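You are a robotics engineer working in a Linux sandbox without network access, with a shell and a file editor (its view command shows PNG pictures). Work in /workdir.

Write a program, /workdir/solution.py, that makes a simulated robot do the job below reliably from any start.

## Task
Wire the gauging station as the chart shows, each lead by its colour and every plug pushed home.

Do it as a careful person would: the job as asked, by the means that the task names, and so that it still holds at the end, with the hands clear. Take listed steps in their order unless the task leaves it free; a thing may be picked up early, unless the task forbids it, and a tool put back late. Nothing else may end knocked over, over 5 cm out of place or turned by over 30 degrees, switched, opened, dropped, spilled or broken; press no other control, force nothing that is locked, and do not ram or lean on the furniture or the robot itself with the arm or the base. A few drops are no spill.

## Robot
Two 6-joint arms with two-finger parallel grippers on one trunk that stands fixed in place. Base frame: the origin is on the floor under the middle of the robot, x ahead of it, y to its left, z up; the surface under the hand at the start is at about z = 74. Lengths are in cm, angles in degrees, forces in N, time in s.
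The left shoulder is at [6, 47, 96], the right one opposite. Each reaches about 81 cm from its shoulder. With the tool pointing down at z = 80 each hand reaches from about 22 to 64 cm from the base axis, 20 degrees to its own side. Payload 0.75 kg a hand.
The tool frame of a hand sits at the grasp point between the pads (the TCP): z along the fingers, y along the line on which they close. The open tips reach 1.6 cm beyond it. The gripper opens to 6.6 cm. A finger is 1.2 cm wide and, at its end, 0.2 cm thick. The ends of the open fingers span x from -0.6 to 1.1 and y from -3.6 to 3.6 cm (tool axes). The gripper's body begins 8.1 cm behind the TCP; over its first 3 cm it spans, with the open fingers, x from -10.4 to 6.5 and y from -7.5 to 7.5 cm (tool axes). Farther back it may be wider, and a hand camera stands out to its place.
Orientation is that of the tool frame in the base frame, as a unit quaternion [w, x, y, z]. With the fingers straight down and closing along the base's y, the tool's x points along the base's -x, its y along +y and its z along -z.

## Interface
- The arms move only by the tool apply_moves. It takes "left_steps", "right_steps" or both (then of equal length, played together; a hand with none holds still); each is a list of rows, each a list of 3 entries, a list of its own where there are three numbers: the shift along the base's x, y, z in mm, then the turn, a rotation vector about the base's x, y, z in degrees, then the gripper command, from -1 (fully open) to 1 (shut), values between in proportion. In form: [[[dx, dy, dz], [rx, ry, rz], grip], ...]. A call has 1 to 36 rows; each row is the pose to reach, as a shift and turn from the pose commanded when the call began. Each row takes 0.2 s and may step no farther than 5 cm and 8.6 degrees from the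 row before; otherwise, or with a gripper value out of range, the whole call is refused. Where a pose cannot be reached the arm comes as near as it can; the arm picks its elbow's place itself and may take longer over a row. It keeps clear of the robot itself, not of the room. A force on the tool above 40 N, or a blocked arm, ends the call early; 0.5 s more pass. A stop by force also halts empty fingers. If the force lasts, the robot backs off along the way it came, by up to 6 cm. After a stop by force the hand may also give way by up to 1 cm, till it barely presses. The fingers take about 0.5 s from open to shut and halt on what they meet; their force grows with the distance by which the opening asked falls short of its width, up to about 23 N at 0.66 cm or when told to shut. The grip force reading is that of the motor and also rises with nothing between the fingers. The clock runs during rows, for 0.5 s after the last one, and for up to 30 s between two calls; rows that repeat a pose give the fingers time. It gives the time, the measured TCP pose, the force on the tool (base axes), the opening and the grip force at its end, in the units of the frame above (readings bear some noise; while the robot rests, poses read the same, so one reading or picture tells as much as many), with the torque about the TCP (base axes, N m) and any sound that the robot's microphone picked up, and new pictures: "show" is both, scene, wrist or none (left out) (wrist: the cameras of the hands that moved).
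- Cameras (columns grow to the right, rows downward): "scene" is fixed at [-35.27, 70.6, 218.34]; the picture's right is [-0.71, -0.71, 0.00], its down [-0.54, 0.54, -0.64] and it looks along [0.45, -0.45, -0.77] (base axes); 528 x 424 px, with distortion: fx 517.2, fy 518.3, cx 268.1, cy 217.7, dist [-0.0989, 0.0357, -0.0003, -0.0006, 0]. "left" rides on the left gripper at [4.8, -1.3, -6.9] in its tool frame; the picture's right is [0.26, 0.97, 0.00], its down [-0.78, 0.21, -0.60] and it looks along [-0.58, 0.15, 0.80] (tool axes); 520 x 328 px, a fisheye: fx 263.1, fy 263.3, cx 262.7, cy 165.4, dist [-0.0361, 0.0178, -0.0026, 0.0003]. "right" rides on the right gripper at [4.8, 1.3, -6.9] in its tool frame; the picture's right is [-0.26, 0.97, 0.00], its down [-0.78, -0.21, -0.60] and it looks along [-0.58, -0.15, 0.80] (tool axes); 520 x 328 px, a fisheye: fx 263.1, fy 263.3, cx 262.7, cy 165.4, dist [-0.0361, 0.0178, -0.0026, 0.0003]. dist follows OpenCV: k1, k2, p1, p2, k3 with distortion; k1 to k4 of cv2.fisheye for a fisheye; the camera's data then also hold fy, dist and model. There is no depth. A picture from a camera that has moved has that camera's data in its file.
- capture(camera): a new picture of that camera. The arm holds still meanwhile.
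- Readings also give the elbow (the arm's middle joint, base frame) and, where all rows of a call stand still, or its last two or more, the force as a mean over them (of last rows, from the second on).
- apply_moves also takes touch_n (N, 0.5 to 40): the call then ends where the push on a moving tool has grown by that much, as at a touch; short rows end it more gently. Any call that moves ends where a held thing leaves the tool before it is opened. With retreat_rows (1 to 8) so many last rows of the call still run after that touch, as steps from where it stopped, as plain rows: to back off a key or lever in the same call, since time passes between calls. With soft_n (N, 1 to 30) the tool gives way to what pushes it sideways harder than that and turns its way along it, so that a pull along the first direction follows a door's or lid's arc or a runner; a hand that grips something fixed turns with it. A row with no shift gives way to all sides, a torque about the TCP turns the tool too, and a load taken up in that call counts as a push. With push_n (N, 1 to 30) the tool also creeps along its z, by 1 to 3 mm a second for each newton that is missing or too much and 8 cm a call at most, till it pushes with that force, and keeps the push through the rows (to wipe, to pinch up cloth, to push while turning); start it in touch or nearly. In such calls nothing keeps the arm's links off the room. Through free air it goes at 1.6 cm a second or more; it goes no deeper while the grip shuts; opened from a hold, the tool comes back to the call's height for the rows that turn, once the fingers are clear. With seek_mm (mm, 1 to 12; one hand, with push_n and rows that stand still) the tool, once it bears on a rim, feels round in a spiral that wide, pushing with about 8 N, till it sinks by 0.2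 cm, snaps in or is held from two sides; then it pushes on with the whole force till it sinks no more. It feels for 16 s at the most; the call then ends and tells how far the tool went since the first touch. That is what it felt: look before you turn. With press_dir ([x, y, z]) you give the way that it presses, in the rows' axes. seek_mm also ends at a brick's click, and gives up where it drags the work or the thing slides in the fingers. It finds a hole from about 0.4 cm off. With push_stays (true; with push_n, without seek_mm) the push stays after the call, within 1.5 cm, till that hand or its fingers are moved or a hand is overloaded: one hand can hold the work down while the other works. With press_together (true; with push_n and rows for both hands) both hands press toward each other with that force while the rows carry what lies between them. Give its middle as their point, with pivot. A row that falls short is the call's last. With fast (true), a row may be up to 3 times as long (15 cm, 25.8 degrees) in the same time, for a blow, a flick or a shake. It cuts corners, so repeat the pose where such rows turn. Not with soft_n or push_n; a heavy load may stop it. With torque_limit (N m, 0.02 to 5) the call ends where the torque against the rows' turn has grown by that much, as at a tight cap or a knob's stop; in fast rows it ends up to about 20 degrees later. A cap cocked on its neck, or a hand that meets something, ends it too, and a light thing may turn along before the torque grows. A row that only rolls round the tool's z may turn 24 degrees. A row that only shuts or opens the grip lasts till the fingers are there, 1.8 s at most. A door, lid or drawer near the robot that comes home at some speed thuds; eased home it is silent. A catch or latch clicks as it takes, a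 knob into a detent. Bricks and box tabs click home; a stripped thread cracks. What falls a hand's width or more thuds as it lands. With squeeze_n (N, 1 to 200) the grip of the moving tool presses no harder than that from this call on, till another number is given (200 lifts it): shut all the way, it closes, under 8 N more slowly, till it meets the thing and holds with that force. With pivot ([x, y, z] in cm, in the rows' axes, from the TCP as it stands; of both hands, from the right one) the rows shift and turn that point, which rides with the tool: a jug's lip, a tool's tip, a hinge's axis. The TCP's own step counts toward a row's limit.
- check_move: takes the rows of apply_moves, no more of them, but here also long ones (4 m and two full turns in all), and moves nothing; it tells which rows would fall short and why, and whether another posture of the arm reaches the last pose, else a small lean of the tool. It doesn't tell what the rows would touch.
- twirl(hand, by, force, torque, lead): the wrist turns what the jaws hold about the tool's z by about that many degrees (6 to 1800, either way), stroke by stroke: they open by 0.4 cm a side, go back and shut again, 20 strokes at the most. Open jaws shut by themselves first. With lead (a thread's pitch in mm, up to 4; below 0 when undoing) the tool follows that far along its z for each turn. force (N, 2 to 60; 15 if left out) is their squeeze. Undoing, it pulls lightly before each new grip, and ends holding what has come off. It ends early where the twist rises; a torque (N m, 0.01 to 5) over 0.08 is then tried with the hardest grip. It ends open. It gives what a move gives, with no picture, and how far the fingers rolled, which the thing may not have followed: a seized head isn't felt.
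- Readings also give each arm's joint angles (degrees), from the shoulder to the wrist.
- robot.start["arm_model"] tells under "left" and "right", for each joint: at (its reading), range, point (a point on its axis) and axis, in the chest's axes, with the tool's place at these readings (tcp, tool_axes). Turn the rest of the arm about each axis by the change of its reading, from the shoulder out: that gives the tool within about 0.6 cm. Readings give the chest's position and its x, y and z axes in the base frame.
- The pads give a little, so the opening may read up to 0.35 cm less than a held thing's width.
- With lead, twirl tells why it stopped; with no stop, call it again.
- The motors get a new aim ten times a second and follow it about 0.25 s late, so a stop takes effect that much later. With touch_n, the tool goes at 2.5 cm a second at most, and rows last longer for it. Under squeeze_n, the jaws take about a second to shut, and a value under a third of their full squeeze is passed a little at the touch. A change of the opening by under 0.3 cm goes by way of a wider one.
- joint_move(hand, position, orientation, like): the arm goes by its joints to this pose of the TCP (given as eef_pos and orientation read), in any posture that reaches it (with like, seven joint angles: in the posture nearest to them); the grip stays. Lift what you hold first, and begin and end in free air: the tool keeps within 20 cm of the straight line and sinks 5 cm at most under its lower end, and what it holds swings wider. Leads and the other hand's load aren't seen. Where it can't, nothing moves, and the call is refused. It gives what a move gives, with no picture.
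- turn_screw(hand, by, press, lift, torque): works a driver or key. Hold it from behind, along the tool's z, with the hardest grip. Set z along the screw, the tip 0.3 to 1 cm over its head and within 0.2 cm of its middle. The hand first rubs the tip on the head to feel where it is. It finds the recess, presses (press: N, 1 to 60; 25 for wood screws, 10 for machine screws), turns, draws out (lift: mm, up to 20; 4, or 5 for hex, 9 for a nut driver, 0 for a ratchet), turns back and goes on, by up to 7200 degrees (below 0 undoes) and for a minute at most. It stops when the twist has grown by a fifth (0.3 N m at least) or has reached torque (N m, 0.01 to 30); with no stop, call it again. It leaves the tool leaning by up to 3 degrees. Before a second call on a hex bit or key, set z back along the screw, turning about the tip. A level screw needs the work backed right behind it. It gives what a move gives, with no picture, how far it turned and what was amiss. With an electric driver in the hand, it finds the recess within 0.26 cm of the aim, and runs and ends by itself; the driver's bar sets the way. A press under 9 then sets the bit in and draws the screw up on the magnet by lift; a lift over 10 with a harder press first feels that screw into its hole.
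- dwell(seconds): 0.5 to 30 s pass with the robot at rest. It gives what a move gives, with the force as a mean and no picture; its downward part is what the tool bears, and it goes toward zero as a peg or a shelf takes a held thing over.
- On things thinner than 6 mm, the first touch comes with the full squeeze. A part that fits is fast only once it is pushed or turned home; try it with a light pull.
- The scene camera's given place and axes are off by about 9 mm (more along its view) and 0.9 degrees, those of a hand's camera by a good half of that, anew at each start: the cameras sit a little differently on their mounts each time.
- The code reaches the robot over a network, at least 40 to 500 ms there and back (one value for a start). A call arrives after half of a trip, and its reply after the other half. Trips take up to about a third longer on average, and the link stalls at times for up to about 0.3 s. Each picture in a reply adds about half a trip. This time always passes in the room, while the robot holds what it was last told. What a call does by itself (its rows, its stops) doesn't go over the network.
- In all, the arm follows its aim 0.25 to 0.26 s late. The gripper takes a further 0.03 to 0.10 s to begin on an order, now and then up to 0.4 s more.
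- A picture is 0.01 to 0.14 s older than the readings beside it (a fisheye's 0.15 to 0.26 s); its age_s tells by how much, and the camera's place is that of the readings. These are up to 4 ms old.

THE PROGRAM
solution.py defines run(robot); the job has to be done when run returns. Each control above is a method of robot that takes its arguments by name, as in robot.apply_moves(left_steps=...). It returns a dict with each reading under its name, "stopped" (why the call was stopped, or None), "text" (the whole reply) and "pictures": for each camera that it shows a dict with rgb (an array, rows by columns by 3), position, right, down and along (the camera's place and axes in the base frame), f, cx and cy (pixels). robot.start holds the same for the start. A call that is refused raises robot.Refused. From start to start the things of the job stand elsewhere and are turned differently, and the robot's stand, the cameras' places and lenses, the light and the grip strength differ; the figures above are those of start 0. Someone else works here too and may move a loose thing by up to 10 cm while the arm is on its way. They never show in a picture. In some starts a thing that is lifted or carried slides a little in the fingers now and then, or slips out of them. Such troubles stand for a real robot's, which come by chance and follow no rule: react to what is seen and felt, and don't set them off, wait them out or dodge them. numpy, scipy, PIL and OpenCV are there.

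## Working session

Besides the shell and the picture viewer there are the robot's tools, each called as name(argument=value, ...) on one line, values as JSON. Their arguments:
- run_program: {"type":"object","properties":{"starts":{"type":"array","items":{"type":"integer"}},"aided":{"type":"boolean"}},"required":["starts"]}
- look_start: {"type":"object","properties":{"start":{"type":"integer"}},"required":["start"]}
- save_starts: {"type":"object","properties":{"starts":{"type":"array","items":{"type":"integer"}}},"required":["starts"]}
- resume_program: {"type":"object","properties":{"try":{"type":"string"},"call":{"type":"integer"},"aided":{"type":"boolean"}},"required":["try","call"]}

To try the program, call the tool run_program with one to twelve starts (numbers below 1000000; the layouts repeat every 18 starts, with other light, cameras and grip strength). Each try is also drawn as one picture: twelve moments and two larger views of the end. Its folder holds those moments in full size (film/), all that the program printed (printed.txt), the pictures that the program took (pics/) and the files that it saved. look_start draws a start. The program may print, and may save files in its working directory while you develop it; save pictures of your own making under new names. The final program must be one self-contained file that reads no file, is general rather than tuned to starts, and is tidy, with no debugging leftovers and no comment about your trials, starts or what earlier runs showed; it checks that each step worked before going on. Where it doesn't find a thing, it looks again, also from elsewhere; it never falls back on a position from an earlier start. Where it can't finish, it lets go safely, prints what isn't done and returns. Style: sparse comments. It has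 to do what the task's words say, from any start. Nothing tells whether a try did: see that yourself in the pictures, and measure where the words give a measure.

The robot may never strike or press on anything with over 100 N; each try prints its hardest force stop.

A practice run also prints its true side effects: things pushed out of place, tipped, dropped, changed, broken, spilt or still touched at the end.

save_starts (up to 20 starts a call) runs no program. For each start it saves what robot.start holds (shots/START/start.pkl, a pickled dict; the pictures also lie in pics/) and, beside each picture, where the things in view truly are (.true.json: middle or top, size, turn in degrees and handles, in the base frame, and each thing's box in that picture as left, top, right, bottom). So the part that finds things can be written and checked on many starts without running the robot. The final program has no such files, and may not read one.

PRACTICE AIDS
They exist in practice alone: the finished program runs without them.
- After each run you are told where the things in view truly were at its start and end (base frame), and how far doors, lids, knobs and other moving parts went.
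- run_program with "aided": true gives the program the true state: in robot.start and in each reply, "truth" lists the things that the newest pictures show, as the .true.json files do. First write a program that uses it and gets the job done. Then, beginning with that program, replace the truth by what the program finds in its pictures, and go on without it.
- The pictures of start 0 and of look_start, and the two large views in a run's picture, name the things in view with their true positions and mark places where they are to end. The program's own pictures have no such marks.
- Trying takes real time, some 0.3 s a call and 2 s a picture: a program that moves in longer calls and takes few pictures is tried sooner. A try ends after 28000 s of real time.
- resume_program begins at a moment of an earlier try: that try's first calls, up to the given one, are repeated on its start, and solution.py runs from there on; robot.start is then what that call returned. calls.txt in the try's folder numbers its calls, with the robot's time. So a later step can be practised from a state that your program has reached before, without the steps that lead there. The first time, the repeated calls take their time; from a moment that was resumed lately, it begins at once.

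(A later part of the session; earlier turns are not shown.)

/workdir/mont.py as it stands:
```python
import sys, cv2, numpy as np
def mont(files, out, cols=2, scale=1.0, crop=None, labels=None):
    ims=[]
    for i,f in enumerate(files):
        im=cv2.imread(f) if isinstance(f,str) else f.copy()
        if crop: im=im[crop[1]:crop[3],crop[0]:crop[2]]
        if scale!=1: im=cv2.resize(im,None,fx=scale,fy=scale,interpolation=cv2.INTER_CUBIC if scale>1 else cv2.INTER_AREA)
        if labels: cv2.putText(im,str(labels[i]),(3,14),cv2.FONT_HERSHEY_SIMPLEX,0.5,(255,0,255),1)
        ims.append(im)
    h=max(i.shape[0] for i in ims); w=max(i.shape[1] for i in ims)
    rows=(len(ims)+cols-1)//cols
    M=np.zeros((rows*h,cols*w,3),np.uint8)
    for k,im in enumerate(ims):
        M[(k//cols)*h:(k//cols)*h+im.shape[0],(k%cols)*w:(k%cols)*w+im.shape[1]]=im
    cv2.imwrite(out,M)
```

View /workdir/v/c.png

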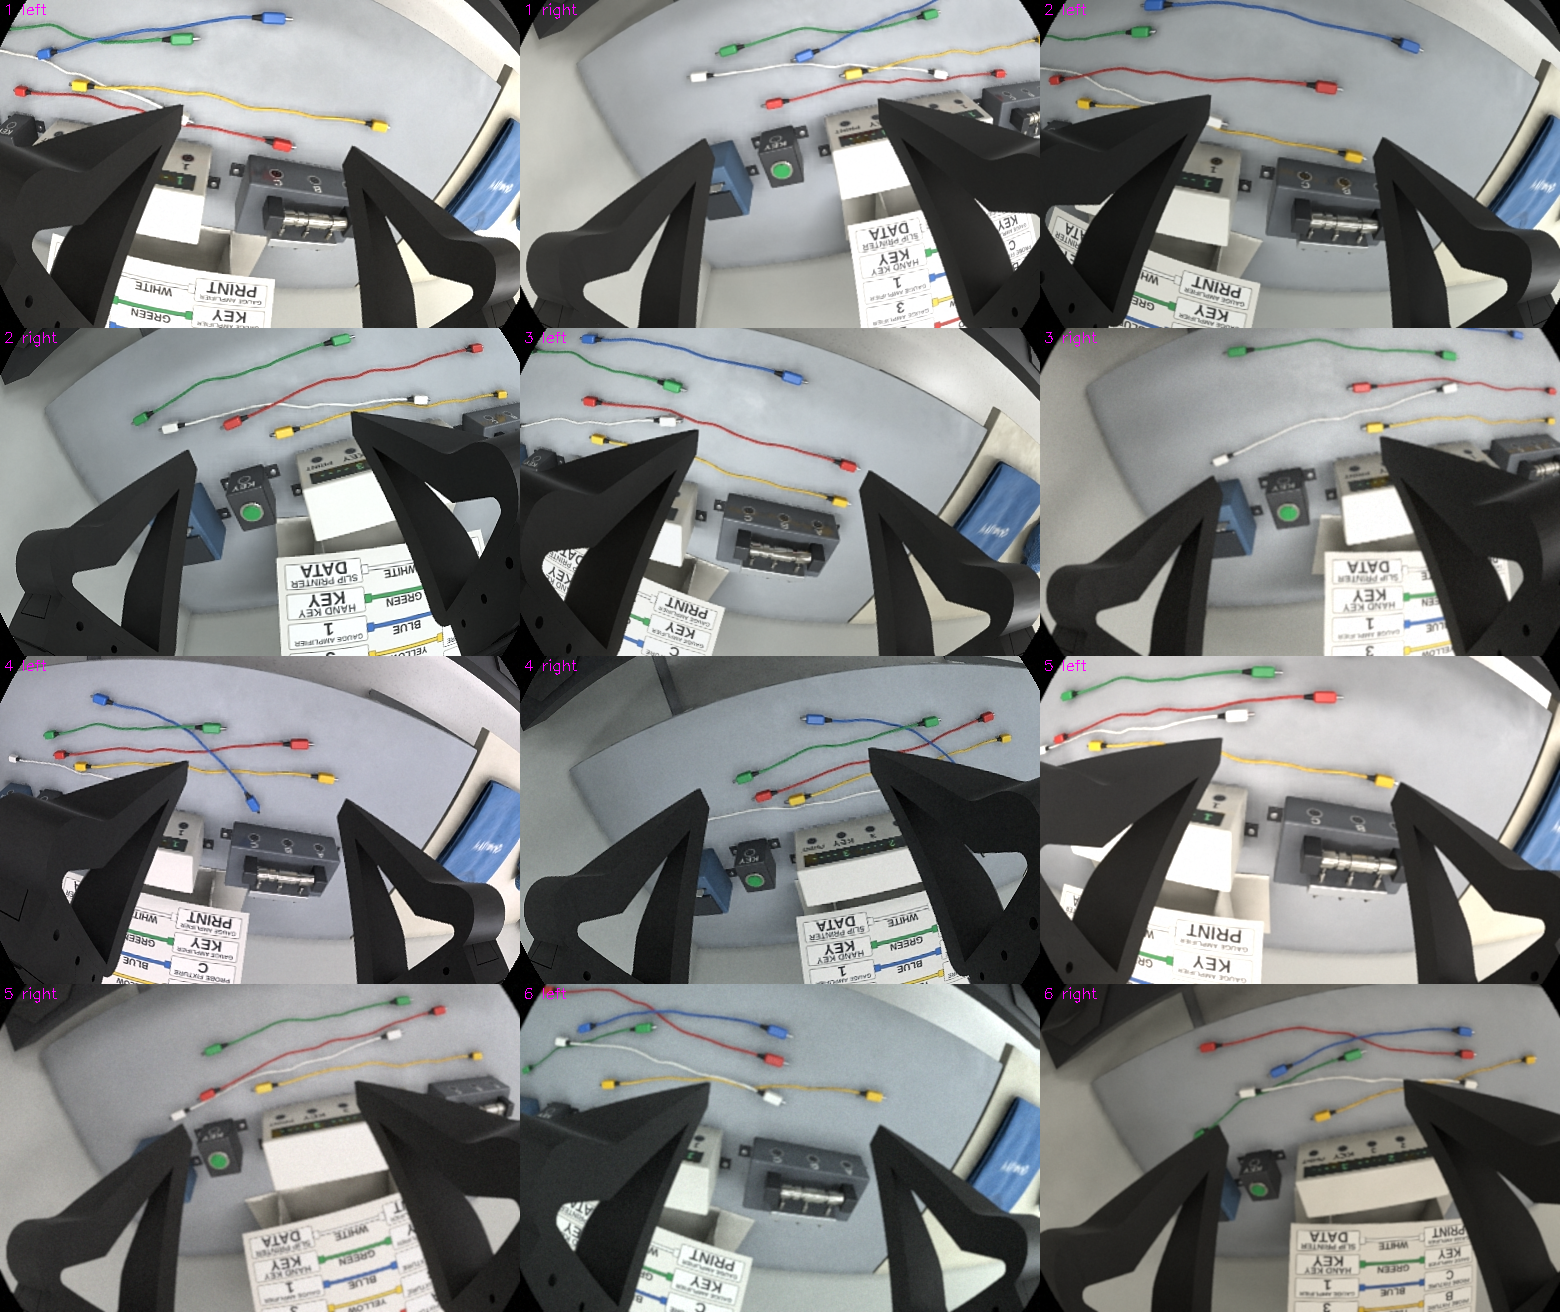

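```bash
cd /workdir; python3 - <<'EOF'
import json,pickle,numpy as np
for i in range(18):
    d=pickle.load(open(f'/workdir/shots/{i}/start.pkl','rb'))
    T={}
    for c in ['scene','left','right']:
        for t in json.load(open(f'/workdir/shots/{i}/pics/000_{c}.true.json'))['things']:
            T[(t['name'],tuple(t['centre']))]=t
    names=set(k[0] for k in T)
    ch=[(t['centre'],t['yaw']) for t in T.values() if t['name']=='wiring chart']
    print(i,ch,'L',np.round(d['left_eef_pos']),'R',np.round(d['right_eef_pos']),'cam',np.round(d['pictures']['scene']['position']),d['pictures']['scene']['f'],d['pictures']['left']['f'],d['pictures']['left']['rgb'].shape[:2], [n for n in names if 'plug' not in n and 'lead' not in n and 'chart' not in n])
    s='   '
    for col in ['red','yellow','blue','green','white']:
        s+=col[0]+':'+' '.join('(%.0f,%.0f,%.1f)'%tuple(t['centre']) for t in T.values() if t['name']==col+' plug')+' '
    print(s)
EOF
```

```text
0 [([76.0, -15.7, 92.3], -89.0)] L [ 34.   8. 103.] R [ 35. -24. 105.] cam [-35.  71. 218.] 517.2 263.1 (328, 520) []
   r:(35,29,74.7) (38,-16,74.7) y:(32,19,74.8) (48,-23,74.7) b:(31,24,74.7) (29,-9,74.7) g:(48,6,74.7) (34,-23,74.8) w:(34,2,74.8) (38,-38,74.7) 
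1 [] L [ 34.   8. 100.] R [ 35. -23. 108.] cam [ 26.  68. 139.] 400.1 263.1 (328, 520) []
   r:(49,17,74.7) (47,-28,74.7) y:(42,30,74.7) (45,-14,74.7) b:(32,10,74.7) (40,-22,74.8) g:(36,0,74.7) (36,-32,74.7) w:(47,1,74.7) (38,-39,74.7) 
2 [] L [ 34.  10. 100.] R [ 36. -20. 105.] cam [ 35.  96. 156.] 517.2 263.1 (328, 520) []
   r:(39,16,74.7) (43,-28,74.8) y:(49,24,74.7) (47,-21,74.7) b:(30,25,74.7) (32,-8,74.7) g:(35,-10,74.7) (37,-42,74.7) w:(47,2,74.7) (40,-38,74.7) 
3 [] L [ 34.  10. 104.] R [ 40. -29. 107.] cam [-17. -54. 191.] 517.2 263.1 (328, 520) []
   r:(46,25,74.7) (44,-20,74.7) y:(53,27,74.7) (51,-18,74.7) b:(35,12,74.7) (34,-21,74.7) g:(40,-4,74.7) (35,-37,74.7) w:(46,-4,74.7) (52,-45,74.7) 
4 [] L [ 32.  14. 105.] R [ 31. -17. 107.] cam [ 26. -27. 178.] 446.4 263.1 (328, 520) []
   r:(40,20,74.7) (47,-24,74.7) y:(44,26,74.7) (49,-19,74.7) b:(52,15,74.8) (36,-13,74.7) g:(40,6,74.8) (43,-26,74.7) w:(51,-0,74.7) (49,-41,74.7) 
5 [] L [ 33.  12. 100.] R [ 31. -17. 110.] cam [ -9.  29. 159.] 444.4 263.1 (328, 520) []
   r:(32,15,74.7) (41,-29,74.7) y:(42,25,74.7) (42,-20,74.7) b:(25,16,74.7) (22,-17,74.7) g:(30,7,74.7) (33,-26,74.7) w:(36,4,74.7) (43,-36,74.7) 
6 [] L [ 33.  13. 105.] R [ 26. -12. 110.] cam [ 42.  67. 142.] 404.6 263.1 (328, 520) []
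   r:(38,13,74.7) (28,-31,74.7) y:(40,30,74.7) (46,-15,74.7) b:(34,12,74.7) (36,-20,74.7) g:(36,-8,74.7) (44,-40,74.7) w:(44,14,74.7) (38,-27,74.7) 
7 [] L [ 28.   5. 106.] R [ 39. -42. 110.] cam [ 10. -30. 176.] 427.5 263.1 (328, 520) []
   r:(33,20,74.7) (38,-25,74.7) y:(46,9,74.7) (45,-36,74.7) b:(36,13,74.7) (31,-20,74.7) g:(36,-2,75.0) (38,-34,74.7) w:(43,1,74.7) (42,-40,74.7) 
8 [] L [ 28.   7. 107.] R [ 32. -14. 105.] cam [ 15.  55. 149.] 457.0 263.1 (328, 520) []
   r:(40,20,74.7) (41,-25,74.7) y:(53,21,74.7) (53,-24,74.7) b:(38,13,74.7) (35,-20,74.7) g:(45,-7,74.7) (54,-38,74.7) w:(55,12,74.8) (49,-28,74.8) 
9 [] L [ 35.   3. 100.] R [ 36. -32. 112.] cam [ 43.  56. 146.] 398.2 263.1 (328, 520) []
   r:(42,9,74.7) (43,-36,74.7) y:(50,22,74.7) (48,-23,74.7) b:(36,6,74.7) (33,-27,74.7) g:(34,-1,74.8) (37,-34,74.7) w:(52,-14,74.7) (43,-54,74.7) 
10 [] L [ 27.  11. 107.] R [ 32. -14. 100.] cam [-94. 110. 219.] 517.2 263.1 (328, 520) []
   r:(35,19,74.7) (45,-25,74.7) y:(46,32,74.7) (46,-14,74.7) b:(42,25,74.7) (38,-8,74.8) g:(33,6,74.7) (36,-27,74.7) w:(49,-5,74.7) (46,-46,74.7) 
11 [] L [ 29.   4. 104.] R [ 34. -24. 110.] cam [-27. 149. 215.] 517.2 263.1 (328, 520) []
   r:(38,12,74.7) (46,-32,74.7) y:(36,19,74.7) (37,-26,74.7) b:(32,8,74.7) (29,-24,74.7) g:(35,-12,74.7) (46,-43,74.7) w:(47,-0,74.7) (38,-40,74.8) 
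12 [([76.8, -0.8, 92.3], -100.0)] L [ 34.   8. 103.] R [ 36. -22. 105.] cam [ -5. -35. 162.] 476.9 263.1 (328, 520) []
   r:(49,17,74.7) (48,-28,74.7) y:(37,31,74.7) (46,-13,74.7) b:(29,15,74.7) (30,-18,74.7) g:(34,-5,74.7) (32,-38,74.7) w:(38,10,74.7) (39,-31,74.7) 
13 [] L [ 34.  11. 103.] R [ 26. -13. 107.] cam [ 19.  59. 149.] 404.9 263.1 (328, 520) []
   r:(44,31,74.7) (43,-14,74.7) y:(51,27,74.7) (54,-18,74.7) b:(34,12,74.7) (34,-21,74.7) g:(44,-3,74.8) (52,-34,74.7) w:(46,8,74.7) (46,-33,74.7) 
14 [([73.2, -11.0, 92.3], -80.0)] L [ 27.   9. 107.] R [ 32. -15. 107.] cam [ 24. -24. 178.] 439.9 263.1 (328, 520) []
   r:(43,16,74.7) (38,-27,74.7) y:(39,26,74.7) (42,-18,74.8) b:(24,20,74.7) (22,-13,74.7) g:(30,4,74.7) (28,-29,74.7) w:(41,4,74.8) (44,-37,74.7) 
15 [] L [ 33.  12. 100.] R [ 30. -19. 108.] cam [-81. 115. 215.] 517.2 263.1 (328, 520) []
   r:(42,21,74.7) (37,-24,74.7) y:(35,16,74.8) (47,-28,74.7) b:(37,27,74.7) (40,-6,75.0) g:(34,-1,74.7) (36,-34,74.7) w:(48,8,74.7) (41,-32,74.7) 
16 [] L [ 33.  11. 103.] R [ 26. -12. 109.] cam [ 19.  63. 147.] 415.7 263.1 (328, 520) []
   r:(49,14,74.7) (49,-31,74.7) y:(46,31,74.7) (47,-14,74.7) b:(32,25,74.7) (31,-8,74.7) g:(34,0,74.7) (35,-33,74.7) w:(34,17,74.7) (43,-23,74.7) 
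17 [] L [ 28.   7. 108.] R [ 32. -15. 100.] cam [ 26.  56. 155.] 396.0 263.1 (328, 520) []
   r:(33,30,74.7) (38,-14,74.7) y:(41,23,74.7) (41,-22,74.8) b:(24,17,74.7) (26,-16,74.7) g:(29,10,74.7) (32,-23,74.7) w:(43,1,74.7) (37,-40,74.7) 
```

look_start(start=7)

```text
t: 0.0
left_eef_pos: [28.49, 4.59, 105.52]
left_orientation: [-0.003, 0.003, 1.0, 0.008]
left_wrist_force: [0.4, 0.1, -0.1]
left_torque: [-0.01, 0.03, -0.01]
left_width: 6.59
left_gripper_force: 0.0
left_joint angles: [62.1, 26.8, 0.0, 52.8, 0.0, 101.4, 61.6]
left_elbow: [14.8, 30.29, 120.12]
right_eef_pos: [39.38, -42.1, 110.13]
right_orientation: [-0.008, -0.001, 1.0, 0.0]
right_wrist_force: [0.4, 0.0, -0.4]
right_torque: [0.02, -0.03, 0.03]
right_width: 6.59
right_gripper_force: 0.1
right_joint angles: [8.3, -3.2, 0.0, 85.9, 0.1, 98.2, 8.1]
right_elbow: [10.19, -46.4, 126.29]
chest position: [-0.01, 0.0, 96.0]
chest axes: [[1.0, 0.0, 0.0], [0.0, 1.0, 0.0], [0.0, 0.0, 1.0]]
pictures: runs/002_start7/pics/000_scene.png, runs/002_start7/pics/000_right.png, runs/002_start7/pics/000_left.png
```

View /workdir/runs/002_start7/pics/000_scene.png

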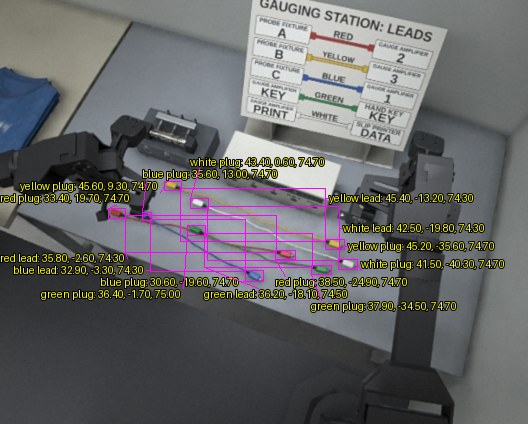

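```bash
cd /workdir; which gcc g++ cc; pip list 2>/dev/null | head -30; free -g; mkdir -p dev; cat > dev/base0.py <<'EOF'
import numpy as np, cv2, pickle, time
from scipy.spatial.transform import Rotation as Rot

DOWN = np.diag([-1.0, 1.0, -1.0])
def rot(axis, deg):
    return Rot.from_rotvec(np.radians(deg) * np.asarray(axis, float)).as_matrix()
def tool_axes(yaw, pitch, roll=0.0):
    return rot([0,0,1], yaw) @ rot([1,0,0], roll) @ rot([0,1,0], -pitch) @ DOWN
def quat_mat(q):
    return Rot.from_quat([q[1], q[2], q[3], q[0]]).as_matrix()
def rotvec(R):
    return np.degrees(Rot.from_matrix(R).as_rotvec())

class Bot:
    def __init__(s, robot):
        s.r = robot; s.last = robot.start; s.grip = {'left': -1.0, 'right': -1.0}; s.log = []
    def pose(s, h):
        return np.array(s.last[h + '_eef_pos'], float), quat_mat(s.last[h + '_orientation'])
    def rows(s, h, dp, dr, n):
        return [[list(map(float, 10 * np.asarray(dp) * k / n)), list(map(float, np.asarray(dr) * k / n)), s.grip[h]] for k in range(1, n + 1)]
    def rel(s, h, dp, dr=(0,0,0), step=3.0, n=None, hold=0, **kw):
        n = n or int(max(1, np.ceil(np.linalg.norm(dp) / step), np.ceil(np.linalg.norm(dr) / 7)))
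        rows = s.rows(h, dp, dr, n)
        rows += [rows[-1]] * hold
        s.last = s.r.apply_moves(**{h + '_steps': rows}, **kw)
        return s.last
    def goto(s, h, p, R, **kw):
        p0, R0 = s.pose(h)
        return s.rel(h, np.asarray(p) - p0, rotvec(R @ R0.T), **kw)
    def snap(s, h, tag=''):
        r = s.r.capture(camera=h)
        s.log.append((tag, h, r, {k: v for k, v in s.last.items() if k not in ('pictures','left','right','scene','arm_model')}))
        return r
    def save(s):
        pickle.dump(s.log, open('log.pkl', 'wb'))
EOF
cat > dev/exp1.py <<'EOF'
def run(robot):
    b = Bot(robot)
    def go(h, p, yaw, pitch, roll=0):
        r = b.goto(h, p, tool_axes(yaw, pitch, roll), hold=1)
        pp, R = b.pose(h)
        print(h, p, yaw, pitch, '->', pp, np.round(rotvec(R @ tool_axes(yaw, pitch, roll).T), 1), r['stopped'], r[h + '_wrist_force'], r['t'])
        return r
    r = go('right', [30, -45, 100], 0, 20)
    print(r['text'])
    print(r.keys())
    for p, yaw, pitch in [([33, 20, 100], 0, 0), ([33, 20, 92], 0, 20), ([38, 20, 84], 0, 30), ([46, 24, 82], 0, 30), ([46, 14, 82], 0, 30), ([44, 2, 82], 0, 30), ([34, 0, 88], 0, 30), ([34,10,95], 0, 55), ([30, 30, 100], 0, 0)]:
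        go('left', p, yaw, pitch)
        c = b.snap('left')
    print(c.keys(), c['text'])
    for p, yaw, pitch in [([33, -30, 100], 0, 0), ([33, -30, 92], 0, 20), ([38, -35, 84], 0, 30), ([46, -42, 82], 0, 30), ([46, -30, 82], 0, 30), ([46, -18, 82], 0, 30), ([44, -8, 82], 0, 30), ([34, -8, 88], 0, 30), ([34,-15,95], 0, 55), ([30, -30, 100], 0, 0)]:
        go('right', p, yaw, pitch)
        b.snap('right')
    b.snap('scene')
    b.save()
EOF
cat dev/base0.py dev/exp1.py > solution.py
```

```text
               total        used        free      shared  buff/cache   available
Mem:               3           0           3           0           0           3
Swap:              0           0           0which: no gcc in (/usr/local/sbin:/usr/local/bin:/usr/sbin:/usr/bin:/sbin:/bin)
which: no g++ in (/usr/local/sbin:/usr/local/bin:/usr/sbin:/usr/bin:/sbin:/bin)
which: no cc in (/usr/local/sbin:/usr/local/bin:/usr/sbin:/usr/bin:/sbin:/bin)
```

run_program(starts=[0], aided=true)

```text
start 0: the program ran to its end; ended at 37 s after 40 calls; force stops 0; side effects: none; picture: runs/003_start0/film.png
truly, at the start (base frame, cm): red lead middle [36.6, 6.6, 74.3]; red plug middle [34.9, 29.0, 74.7], turned -98.0 degrees; red plug middle [38.2, -15.8, 74.7], turned 7.0 degrees; yellow lead middle [41.8, -1.1, 74.5]; yellow plug middle [32.3, 18.8, 74.8], turned 127.0 degrees; yellow plug middle [47.9, -22.6, 74.7], turned -61.0 degrees; blue lead middle [29.8, 7.1, 74.3]; blue plug middle [30.7, 23.5, 74.7], turned 69.0 degrees; blue plug middle [29.0, -9.4, 74.7], turned -77.0 degrees; green lead middle [43.0, -9.5, 74.4]; green plug middle [47.7, 6.1, 74.7], turned -177.0 degrees; green plug middle [34.4, -23.3, 74.8], turned -134.0 degrees;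 white lead middle [38.4, -17.6, 74.3]; white plug middle [34.3, 2.2, 74.8], turned 111.0 degrees; white plug middle [38.5, -38.0, 74.7], turned 128.0 degrees; wiring chart middle [76.0, -15.7, 92.3], turned -89.0 degrees
truly, at the end (base frame, cm): red lead middle [36.6, 6.6, 74.3]; red plug middle [34.9, 29.0, 74.7], turned -98.0 degrees; red plug middle [38.2, -15.8, 74.7], turned 7.0 degrees; yellow lead middle [41.8, -1.1, 74.5]; yellow plug middle [32.3, 18.8, 74.8], turned 127.0 degrees; yellow plug middle [47.9, -22.6, 74.7], turned -61.0 degrees; blue lead middle [29.8, 7.1, 74.3]; blue plug middle [30.7, 23.5, 74.7], turned 69.0 degrees; blue plug middle [29.0, -9.4, 74.7], turned -77.0 degrees; green lead middle [43.0, -9.5, 74.4]; green plug middle [47.7, 6.1, 74.7], turned -177.0 degrees; green plug middle [34.4, -23.3, 74.8], turned -134.0 degrees; white lead middle [38.4, -17.6, 74.3]; white plug middle [34.3, 2.2, 74.8], turned 111.0 degrees; white plug middle [38.5, -38.0, 74.7], turned 128.0 degrees
les: [6.0, -35.1, 0.0, 134.5, -1.9, 60.8, 6.4]
right_elbow: [-6.3, -48.29, 123.99]
right joints allow a turn about the tool's z of: [170.0, -180.0]
chest position: [-0.02, -0.01, 96.01]
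chest axes: [[1.0, 0.0, 0.0], [0.0, 1.0, 0.0], [0.0, 0.0, 1.0]]
dict_keys(['stopped', 'text', 't', 'left_eef_pos', 'left_orientation', 'left_wrist_force', 'left_torque', 'left_width', 'left_gripper_force', 'left_joint angles', 'left_elbow', 'right_eef_pos', 'right_orientation', 'right_wrist_force', 'right_torque', 'right_width', 'right_gripper_force', 'right_joint angles', 'right_elbow', "right joints allow a turn about the tool's z of", 'chest position', 'chest axes', 'truth', 'pictures'])
left [33, 20, 100] 0 0 -> [32.94 19.93 99.81] [0.  0.5 0.3] None [10.7, -11.0, 3.0] 4.1
left [33, 20, 92] 0 20 -> [32.93 20.19 92.2 ] [ 0.4 -0.1 -0.4] None [7.6, -9.8, -0.7] 5.5
left [38, 20, 84] 0 30 -> [38.04 19.77 84.73] [-1.  -0.7 -0.6] None [1.1, -2.4, 6.0] 7.2
left [46, 24, 82] 0 30 -> [45.55 24.41 81.63] [0.5 0.7 0.3] None [-6.4, 3.4, 4.6] 9.0
left [46, 14, 82] 0 30 -> [46.06 14.04 81.71] [-0.  -0.1 -0.4] None [-9.2, 10.0, 2.7] 10.7
left [44, 2, 82] 0 30 -> [44.14  1.98 81.83] [-0.   0.1  0.1] None [-10.1, 15.9, 2.8] 12.5
left [34, 0, 88] 0 30 -> [34.27 -0.25 86.99] [1.1 0.3 0. ] None [6.0, -16.8, -4.3] 14.3
left [34, 10, 95] 0 55 -> [34.11  9.79 95.77] [-0.4 -0.2 -0.7] None [5.6, -11.2, -3.3] 16.2
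left [30, 30, 100] 0 0 -> [ 29.81  30.19 100.38] [0.2 0.3 1. ] None [0.4, 1.4, -5.9] 18.6
dict_keys(['stopped', 'text', 'taken', 'truth', 'pictures']) taken
right [33, -30, 100] 0 0 -> [ 32.87 -30.15  99.93] [-0.5 -0.5  0.2] None [-6.7, -5.9, -4.8] 20.6
right [33, -30, 92] 0 20 -> [ 33.3  -29.86  91.98] [ 0.3  0.4 -0.5] None [6.7, 4.3, 0.9] 22.1
right [38, -35, 84] 0 30 -> [ 38.05 -34.85  84.48] [ 0.3 -0.7  0.3] None [1.1, 2.0, 3.4] 23.7
right [46, -42, 82] 0 30 -> [ 45.27 -42.14  81.51] [-0.1  0.7  0.1] None [-8.3, -1.5, 3.2] 25.4
right [46, -30, 82] 0 30 -> [ 46.06 -30.2   81.88] [-0.3 -0.   0.3] None [-8.1, -4.5, 3.0] 27.2
right [46, -18, 82] 0 30 -> [ 46.07 -18.05  81.94] [-0.4 -0.   0. ] None [-8.2, -8.9, 3.1] 29.0
right [44, -8, 82] 0 30 -> [44.32 -7.98 81.99] [ 0.1 -0.1 -0.1] None [-7.6, -11.9, 1.4] 30.6
right [34, -8, 88] 0 30 -> [34.22 -7.68 87.2 ] [-0.6 -0.  -0. ] None [6.3, 11.8, -5.3] 32.3
right [34, -15, 95] 0 55 -> [ 34.14 -14.99  95.63] [0.1 0.4 0.5] None [4.9, 10.4, -4.0] 33.9
right [30, -30, 100] 0 0 -> [ 29.8  -30.1   99.94] [-0.5  0.2 -1.1] None [0.3, 0.2, -7.4] 36.4
```

```bash
cd /workdir; ls runs/003_start0 runs/003_start0/pics | head -80 | tr '\n' ' '; head -5 runs/003_start0/calls.txt; python3 -c "
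from mont import *
import glob
fs=sorted(glob.glob('runs/003_start0/pics/*left.png'))
mont(fs[-9:],'v/c.png',3,1.0)
fs=sorted(glob.glob('runs/003_start0/pics/*right.png'))
mont(fs[-10:-1],'v/d.png',3,1.0)
"
```

```text
runs/003_start0: calls.txt film film.png log.pkl pics printed.txt solution.py  runs/003_start0/pics: 000_left.json 000_left.png 000_right.json 000_right.png 000_scene.json 000_scene.png 003_left.json 003_left.png 006_left.json 006_left.png 008_left.json 008_left.png 010_left.json 010_left.png 013_left.json 013_left.png 015_left.json 015_left.png 017_left.json 017_left.png 020_left.json 020_left.png 022_left.json 022_left.png 024_right.json 024_right.png 027_right.json 027_right.png 029_right.json 029_right.png 031_right.json 031_right.png 034_right.json 034_right.png 036_right.json 036_right.png 038_right.json 038_right.png 041_right.json 041_right.png 043_right.json 043_right.png 045_right.json 045_right.png 046_scene.json 046_scene.png 1 2.4 s apply_moves
2 4.1 s apply_moves
3 4.2 s capture
4 5.5 s apply_moves
5 5.6 s capture
```

View /workdir/v/c.png

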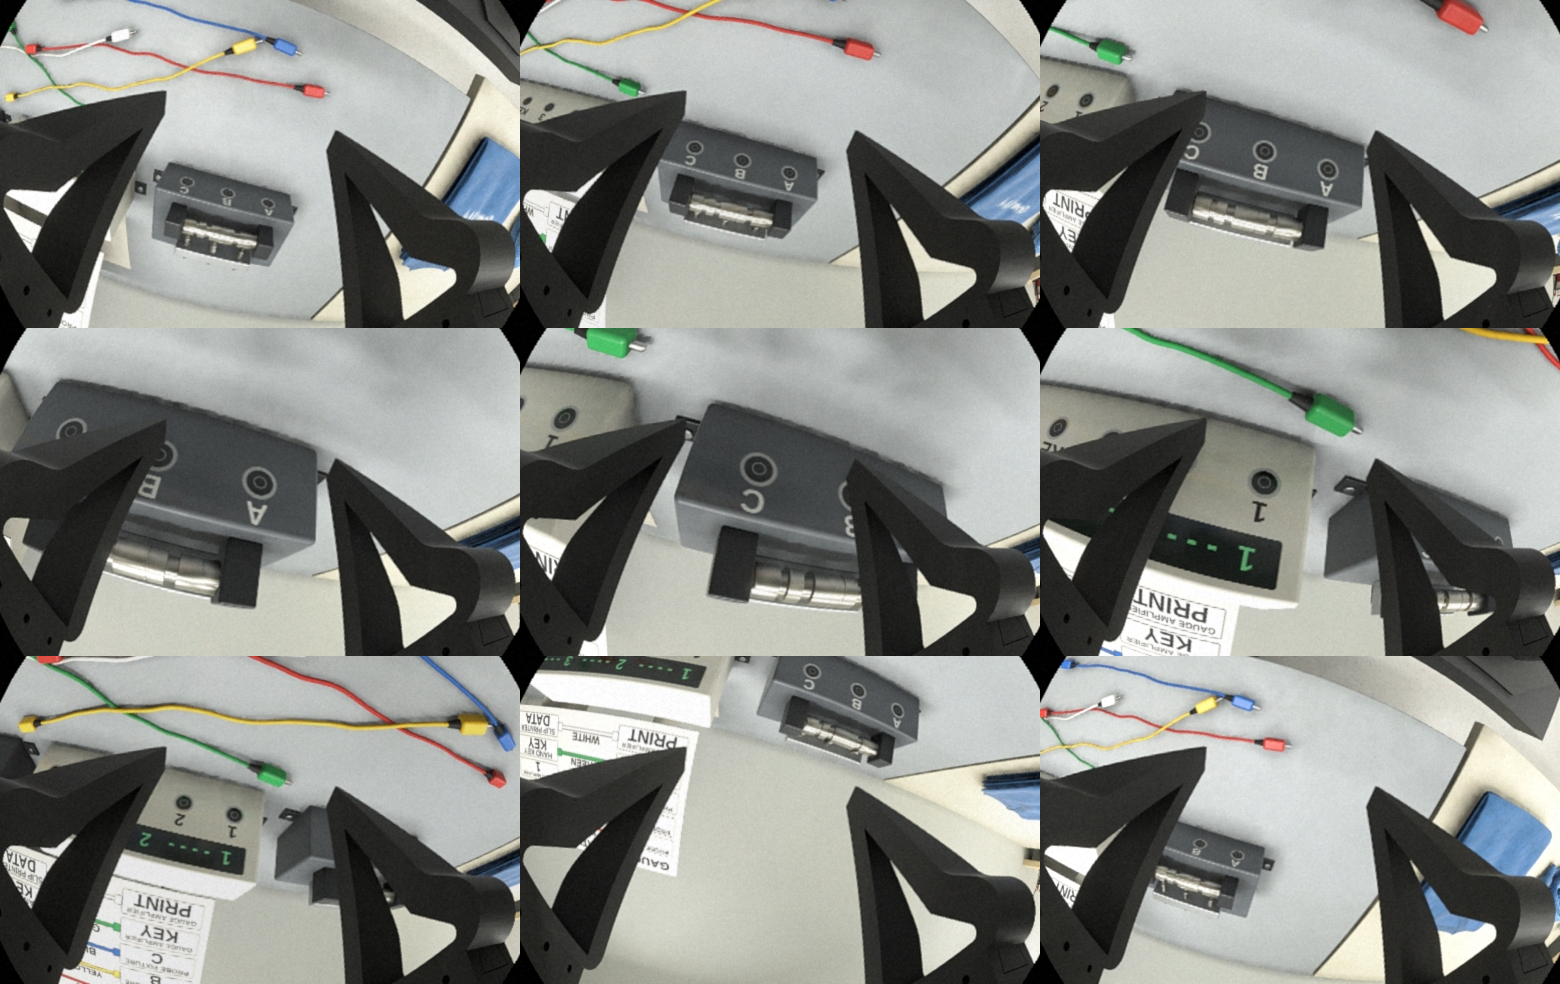

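View /workdir/v/d.png

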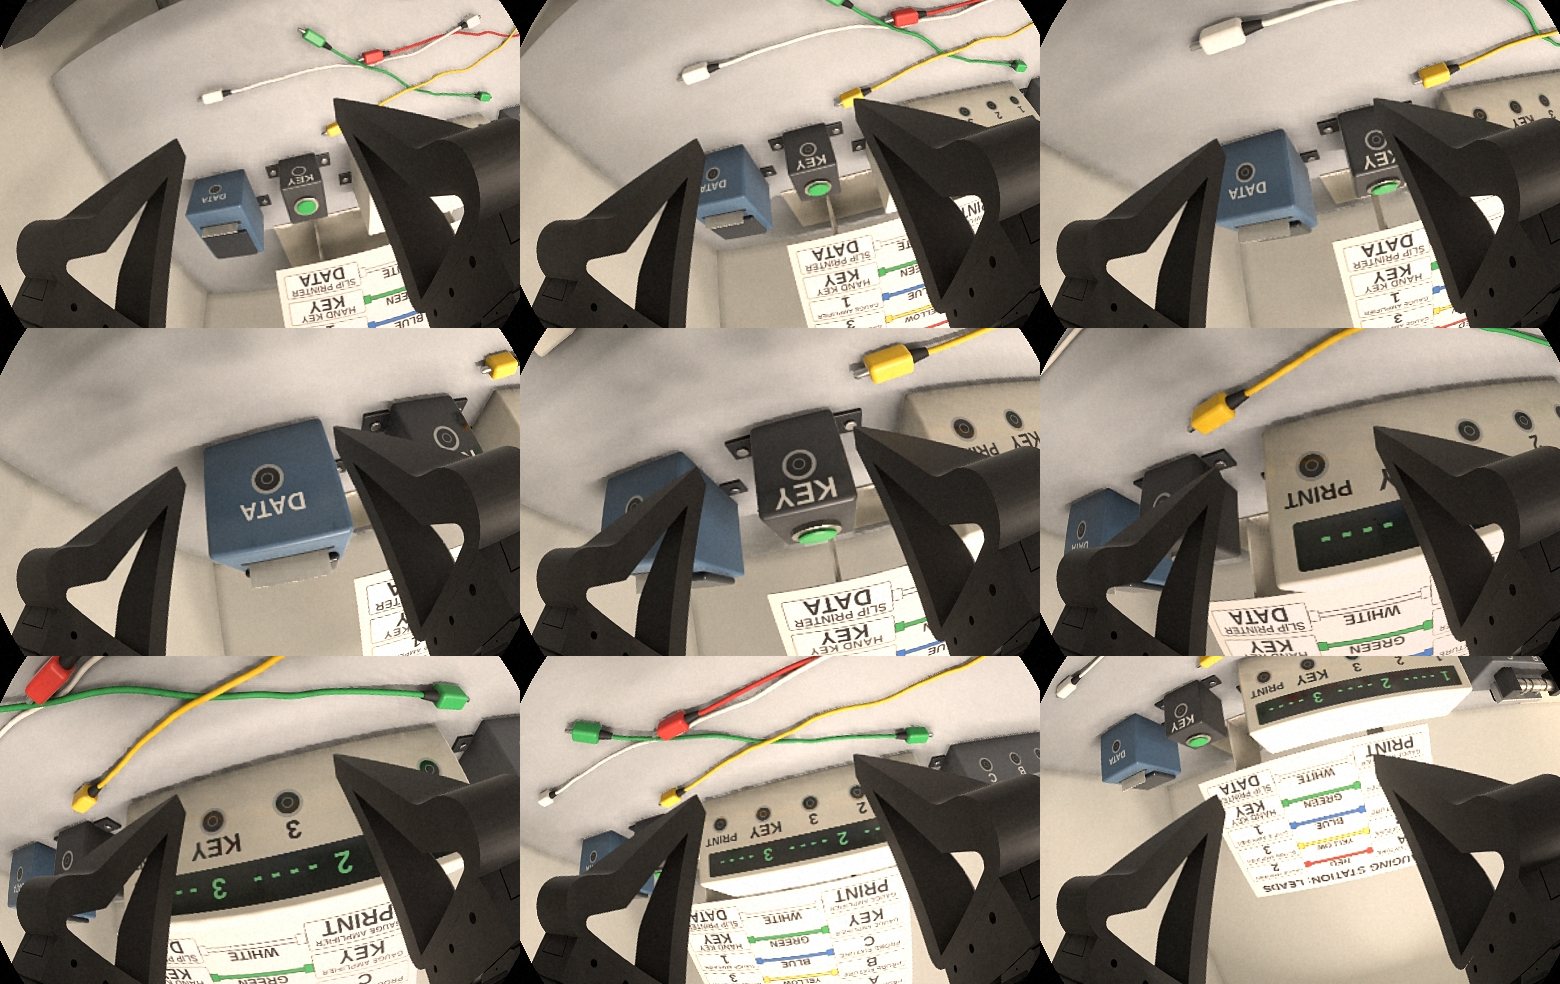

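```bash
cd /workdir; cat > dev/cam0.py <<'EOF'
import numpy as np, cv2
from scipy.spatial.transform import Rotation as Rot
class Cam:
    def __init__(s, pic):
        s.rgb = pic.get('rgb')
        s.p = np.array(pic['position'], float)
        R = np.array([pic['right'], pic['down'], pic['along']], float).T
        u, _, vt = np.linalg.svd(R); s.R = u @ vt
        s.fx, s.fy, s.cx, s.cy = pic['f'], pic.get('fy', pic['f']), pic['cx'], pic['cy']
        s.k = np.array(pic.get('dist', [0]*5), float); s.fish = pic.get('model') == 'fisheye'
    def moved(s, x):
        import copy
        c = copy.copy(s); c.p = s.p + x[:3]; c.R = Rot.from_rotvec(x[3:6]).as_matrix() @ s.R
        return c
    def project(s, P):
        q = (np.asarray(P, float) - s.p) @ s.R
        if s.fish:
            r = np.maximum(np.hypot(q[..., 0], q[..., 1]), 1e-9)
            t = np.arctan2(r, q[..., 2]); t2 = t * t; k = s.k
            d = t * (1 + t2 * (k[0] + t2 * (k[1] + t2 * (k[2] + t2 * k[3])))) / r
            x, y = q[..., 0] * d, q[..., 1] * d
        else:
            a, b = q[..., 0] / q[..., 2], q[..., 1] / q[..., 2]; r2 = a*a + b*b; k = s.k
            d = 1 + r2 * (k[0] + r2 * (k[1] + r2 * k[4]))
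            x = a*d + 2*k[2]*a*b + k[3]*(r2 + 2*a*a); y = b*d + k[2]*(r2 + 2*b*b) + 2*k[3]*a*b
        return np.stack([x * s.fx + s.cx, y * s.fy + s.cy], -1)
    def rays(s, uv):
        uv = np.asarray(uv, float)
        x, y = (uv[..., 0] - s.cx) / s.fx, (uv[..., 1] - s.cy) / s.fy
        d = np.maximum(np.hypot(x, y), 1e-9); t = d.copy(); k = s.k
        for _ in range(8):
            t2 = t * t
            t = d / (1 + t2 * (k[0] + t2 * (k[1] + t2 * (k[2] + t2 * k[3])))) if s.fish else d / (1 + t2 * (k[0] + t2 * (k[1] + t2 * k[4])))
        if not s.fish: t = np.arctan(t)
        return np.stack([x / d * np.sin(t), y / d * np.sin(t), np.cos(t)], -1) @ s.R.T
    def on_plane(s, uv, z):
        r = s.rays(uv)
        return s.p + r * ((z - s.p[2]) / r[..., 2])[..., None]
def plugs_truth(things):
    out = []
    for t in things:
        if t['name'].endswith('plug'):
            c = np.array(t['centre']); col = t['name'].split()[0]
            L = [l for l in things if l['name'] == col + ' lead']
            d = None
            if L:
                ends = np.array(L[0]['corners']); e = ends[np.argmin(np.linalg.norm(ends - c, axis=1))]
                if abs(np.linalg.norm(c - e) - 2.3) < 0.25: d = (c - e) / np.linalg.norm(c - e)
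            out.append((col, c, d, t))
    return out
EOF
cat > dev/a1.py <<'EOF'
import sys; sys.path.insert(0,'dev')
from cam0 import *; import pickle
from scipy.optimize import least_squares
log=pickle.load(open('runs/003_start0/log.pkl','rb'))
print(log[3][2]['truth'] if 0 else type(log[3][2]['truth']))
print(str(log[3][2]['truth'])[:1500])
print(log[3][2]['pictures'].keys(), log[3][2]['pictures']['left'].keys())
EOF
python3 dev/a1.py; cat runs/003_start0/pics/010_left.json
```

```text
<class 'list'>
[{'name': 'red lead', 'centre': [36.6, 6.6, 74.3], 'corners': [[35.3, 26.7, 74.7], [38.0, -13.6, 74.7], [38.0, -13.6, 74.7], [35.3, 26.7, 74.7]], 'top_z': 74.7}, {'name': 'red plug', 'centre': [34.9, 29.0, 74.7], 'size': [1.5, 1.5, 5.0], 'yaw': -98.0, 'tilt': 90, 'foot_top_z': [74.0, 75.5]}, {'name': 'red plug', 'centre': [38.2, -15.8, 74.7], 'size': [1.5, 1.5, 5.0], 'yaw': 7.0, 'tilt': 90, 'foot_top_z': [74.0, 75.5]}, {'name': 'yellow lead', 'centre': [41.8, -1.1, 74.5], 'corners': [[33.6, 17.0, 74.8], [47.4, -20.4, 74.7], [47.4, -20.4, 74.7], [33.6, 17.0, 74.8]], 'top_z': 74.8}, {'name': 'yellow plug', 'centre': [32.3, 18.8, 74.8], 'size': [1.5, 1.5, 5.0], 'yaw': 127.0, 'tilt': 89, 'foot_top_z': [74.0, 75.5]}, {'name': 'yellow plug', 'centre': [47.9, -22.6, 74.7], 'size': [1.5, 1.5, 5.0], 'yaw': -61.0, 'tilt': 90, 'foot_top_z': [74.0, 75.5]}, {'name': 'blue lead', 'centre': [29.8, 7.1, 74.3], 'corners': [[29.2, -7.1, 74.7], [29.2, -7.1, 74.7], [30.5, 21.3, 74.7], [30.5, 21.3, 74.7]], 'top_z': 74.8}, {'name': 'blue plug', 'centre': [30.7, 23.5, 74.7], 'size': [1.5, 1.5, 5.0], 'yaw': 69.0, 'tilt': 90, 'foot_top_z': [74.0, 75.5]}, {'name': 'blue plug', 'centre': [29.0, -9.4, 74.7], 'size': [1.5, 1.5, 5.0], 'yaw': -77.0, 'tilt': 90, 'foot_top_z': [74.0, 75.5]}, {'name': 'green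 lead', 'centre': [43.0, -9.5, 74.4], 'corners': [[36.0, -21.7, 74.8], [36.0, -21.7, 74.8], [47.3, 3.9, 74.7], [47.3, 3.9, 74.7]], 'top_z': 74.8}, {'name': 'green plug', 'centre': [47.7, 6.1, 74.7], 'size'
dict_keys(['left']) dict_keys(['position', 'right', 'down', 'along', 'f', 'cx', 'cy', 'fy', 'dist', 'model', 'age_s', 'rgb'])
{"position": [38.0, 23.01, 85.29], "right": [-0.2253, 0.9669, -0.1197], "down": [0.3819, 0.2007, 0.9022], "along": [0.8964, 0.1575, -0.4145], "f": 263.1, "cx": 262.7, "cy": 165.4, "fy": 263.3, "dist": [-0.0361, 0.0178, -0.0026, 0.0003], "model": "fisheye", "age_s": 0.233}
```

```bash
cd /workdir; cat > dev/a1.py <<'EOF'
import sys; sys.path.insert(0,'dev'); sys.path.insert(0,'.')
from cam0 import *; import pickle
from mont import mont
from scipy.optimize import least_squares
log=pickle.load(open('runs/003_start0/log.pkl','rb'))
st=pickle.load(open('shots/0/start.pkl','rb'))
import json
T=json.load(open('shots/0/pics/000_scene.true.json'))['things']
pl=plugs_truth(T)
ims=[]
pics=[st['pictures']['left'],st['pictures']['right']]+[log[i][2]['pictures'][log[i][1]] for i in (0,6,9,16)]
for pic in pics:
    c=Cam(pic); im=cv2.resize(c.rgb[...,::-1],None,fx=1.5,fy=1.5,interpolation=cv2.INTER_CUBIC)
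    for col,p,d,t in pl:
        a=c.project(p-2.3*d)*1.5; b=c.project(p+2.7*d)*1.5
        cv2.line(im,tuple(map(int,a)),tuple(map(int,b)),(255,0,255),1)
    ims.append(im)
mont(ims,'v/c.png',2)
EOF
python3 dev/a1.py
```

```text
(no output)
```

View /workdir/v/c.png

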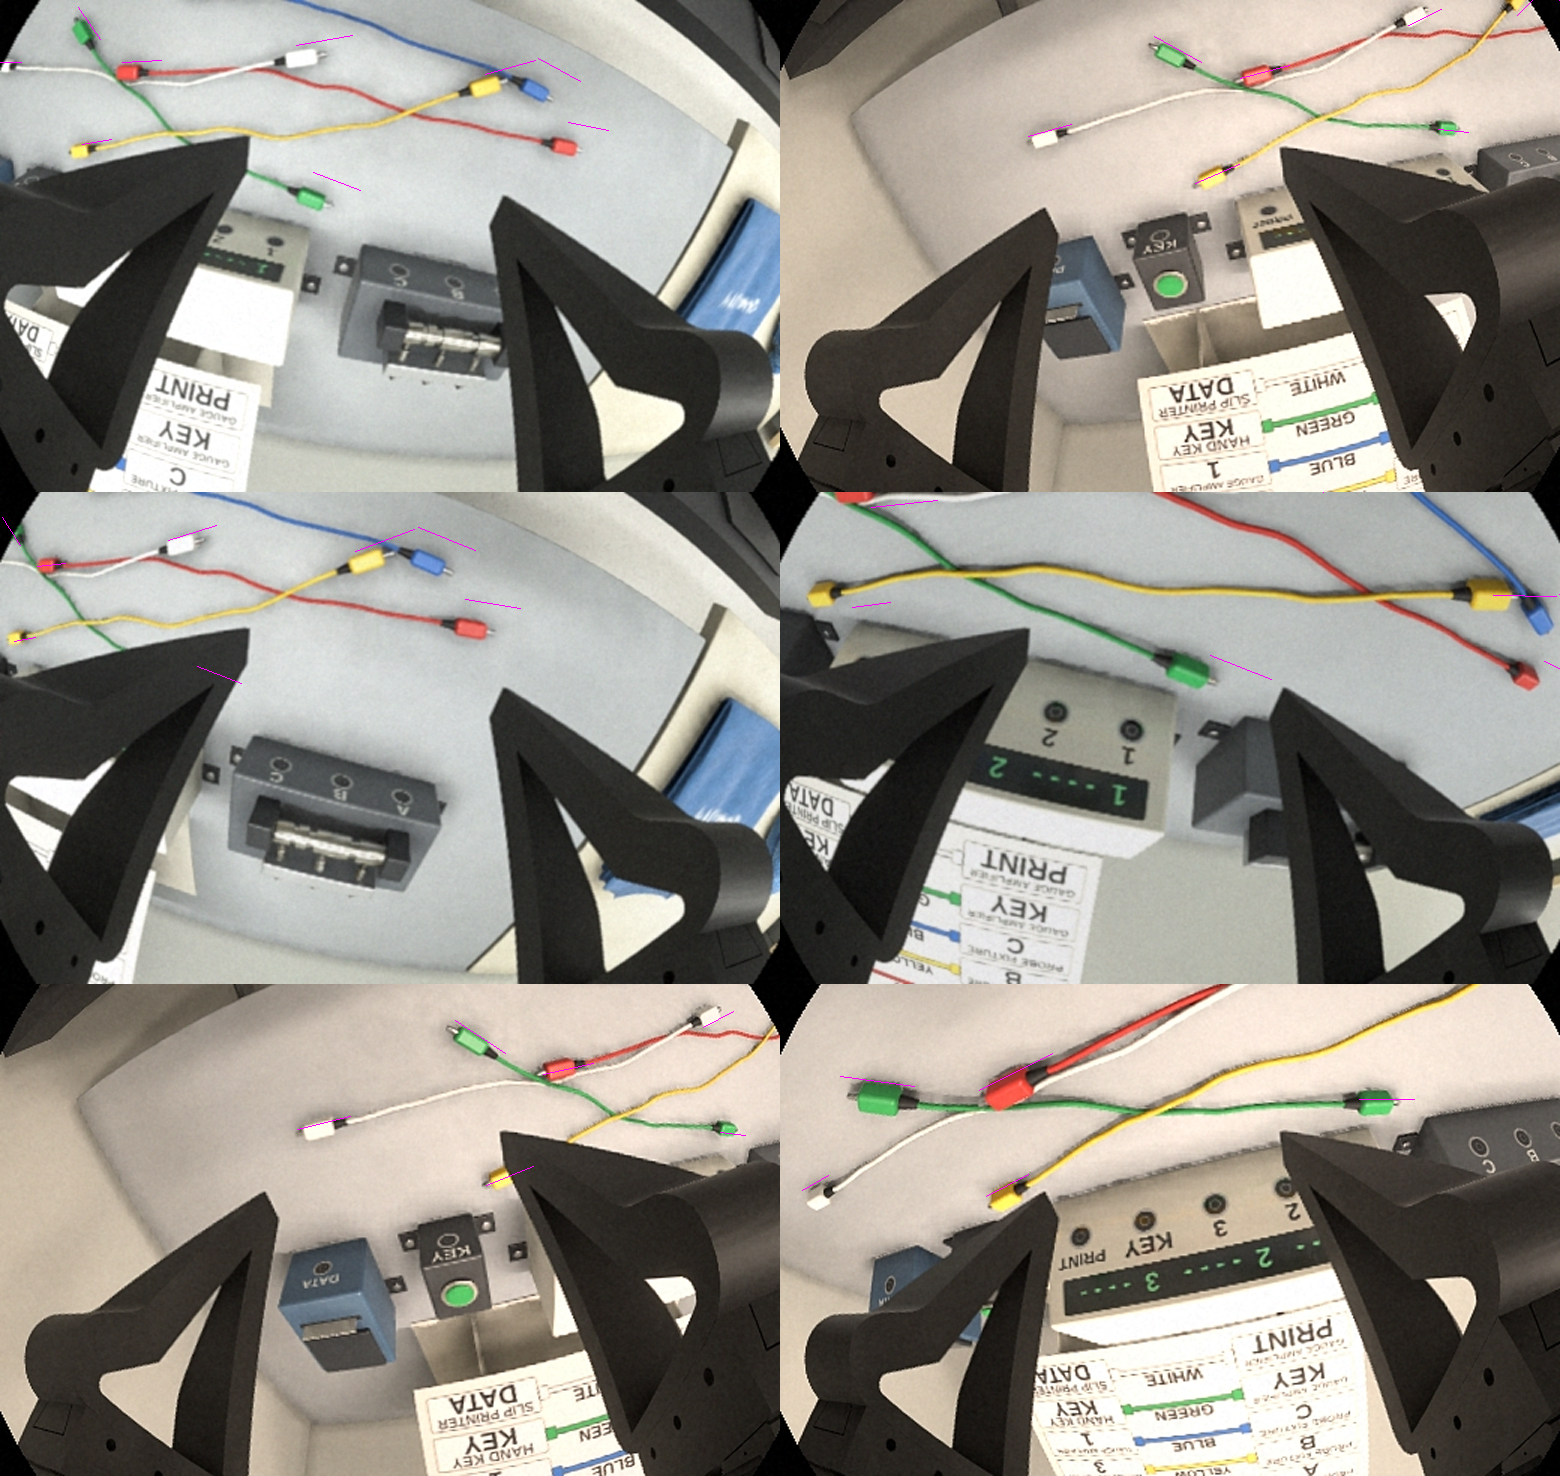

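```bash
cd /workdir; cat > dev/exp2.py <<'EOF'
def run(robot):
    b = Bot(robot)
    def go(h, p, yaw, pitch, roll=0, **kw):
        r = b.goto(h, p, tool_axes(yaw, pitch, roll), hold=1, **kw)
        pp, R = b.pose(h)
        print(h, p, yaw, pitch, '->', pp, np.round(rotvec(R @ tool_axes(yaw, pitch, roll).T), 1), r['stopped'], r[h + '_wrist_force'], r[h + '_width'], r['t'])
        return r
    def white(c):
        return [(t['centre'], t.get('corners')) for t in c['truth'] if t['name'].startswith('white')]
    h = 'right'
    b.grip[h] = -0.1
    go(h, [38.5, -38, 90], -92, 20); b.snap(h)
    go(h, [38.5, -38, 81], -92, 20); b.snap(h)
    go(h, [38.5, -38, 78], -92, 20); b.snap(h)
    go(h, [38.5, -38, 76], -92, 20, touch_n=15); b.snap(h)
    b.grip[h] = 1
    r = b.rel(h, [0,0,0], n=4); print(r['text']); b.snap(h)
    go(h, [38.5, -38, 80], -92, 20); c = b.snap(h); print(white(c))
    go(h, [44, -42, 79], 0, 20); c = b.snap(h); print(white(c))
    go(h, [47, -43, 77.5], 0, 20); c = b.snap(h); print(white(c))
    go(h, [49, -43.5, 77.5], 0, 20); c = b.snap(h); print(white(c))
    b.snap('scene')
    b.save()
EOF
cat dev/base0.py dev/exp2.py > solution.py
```

```text
(no output)
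```

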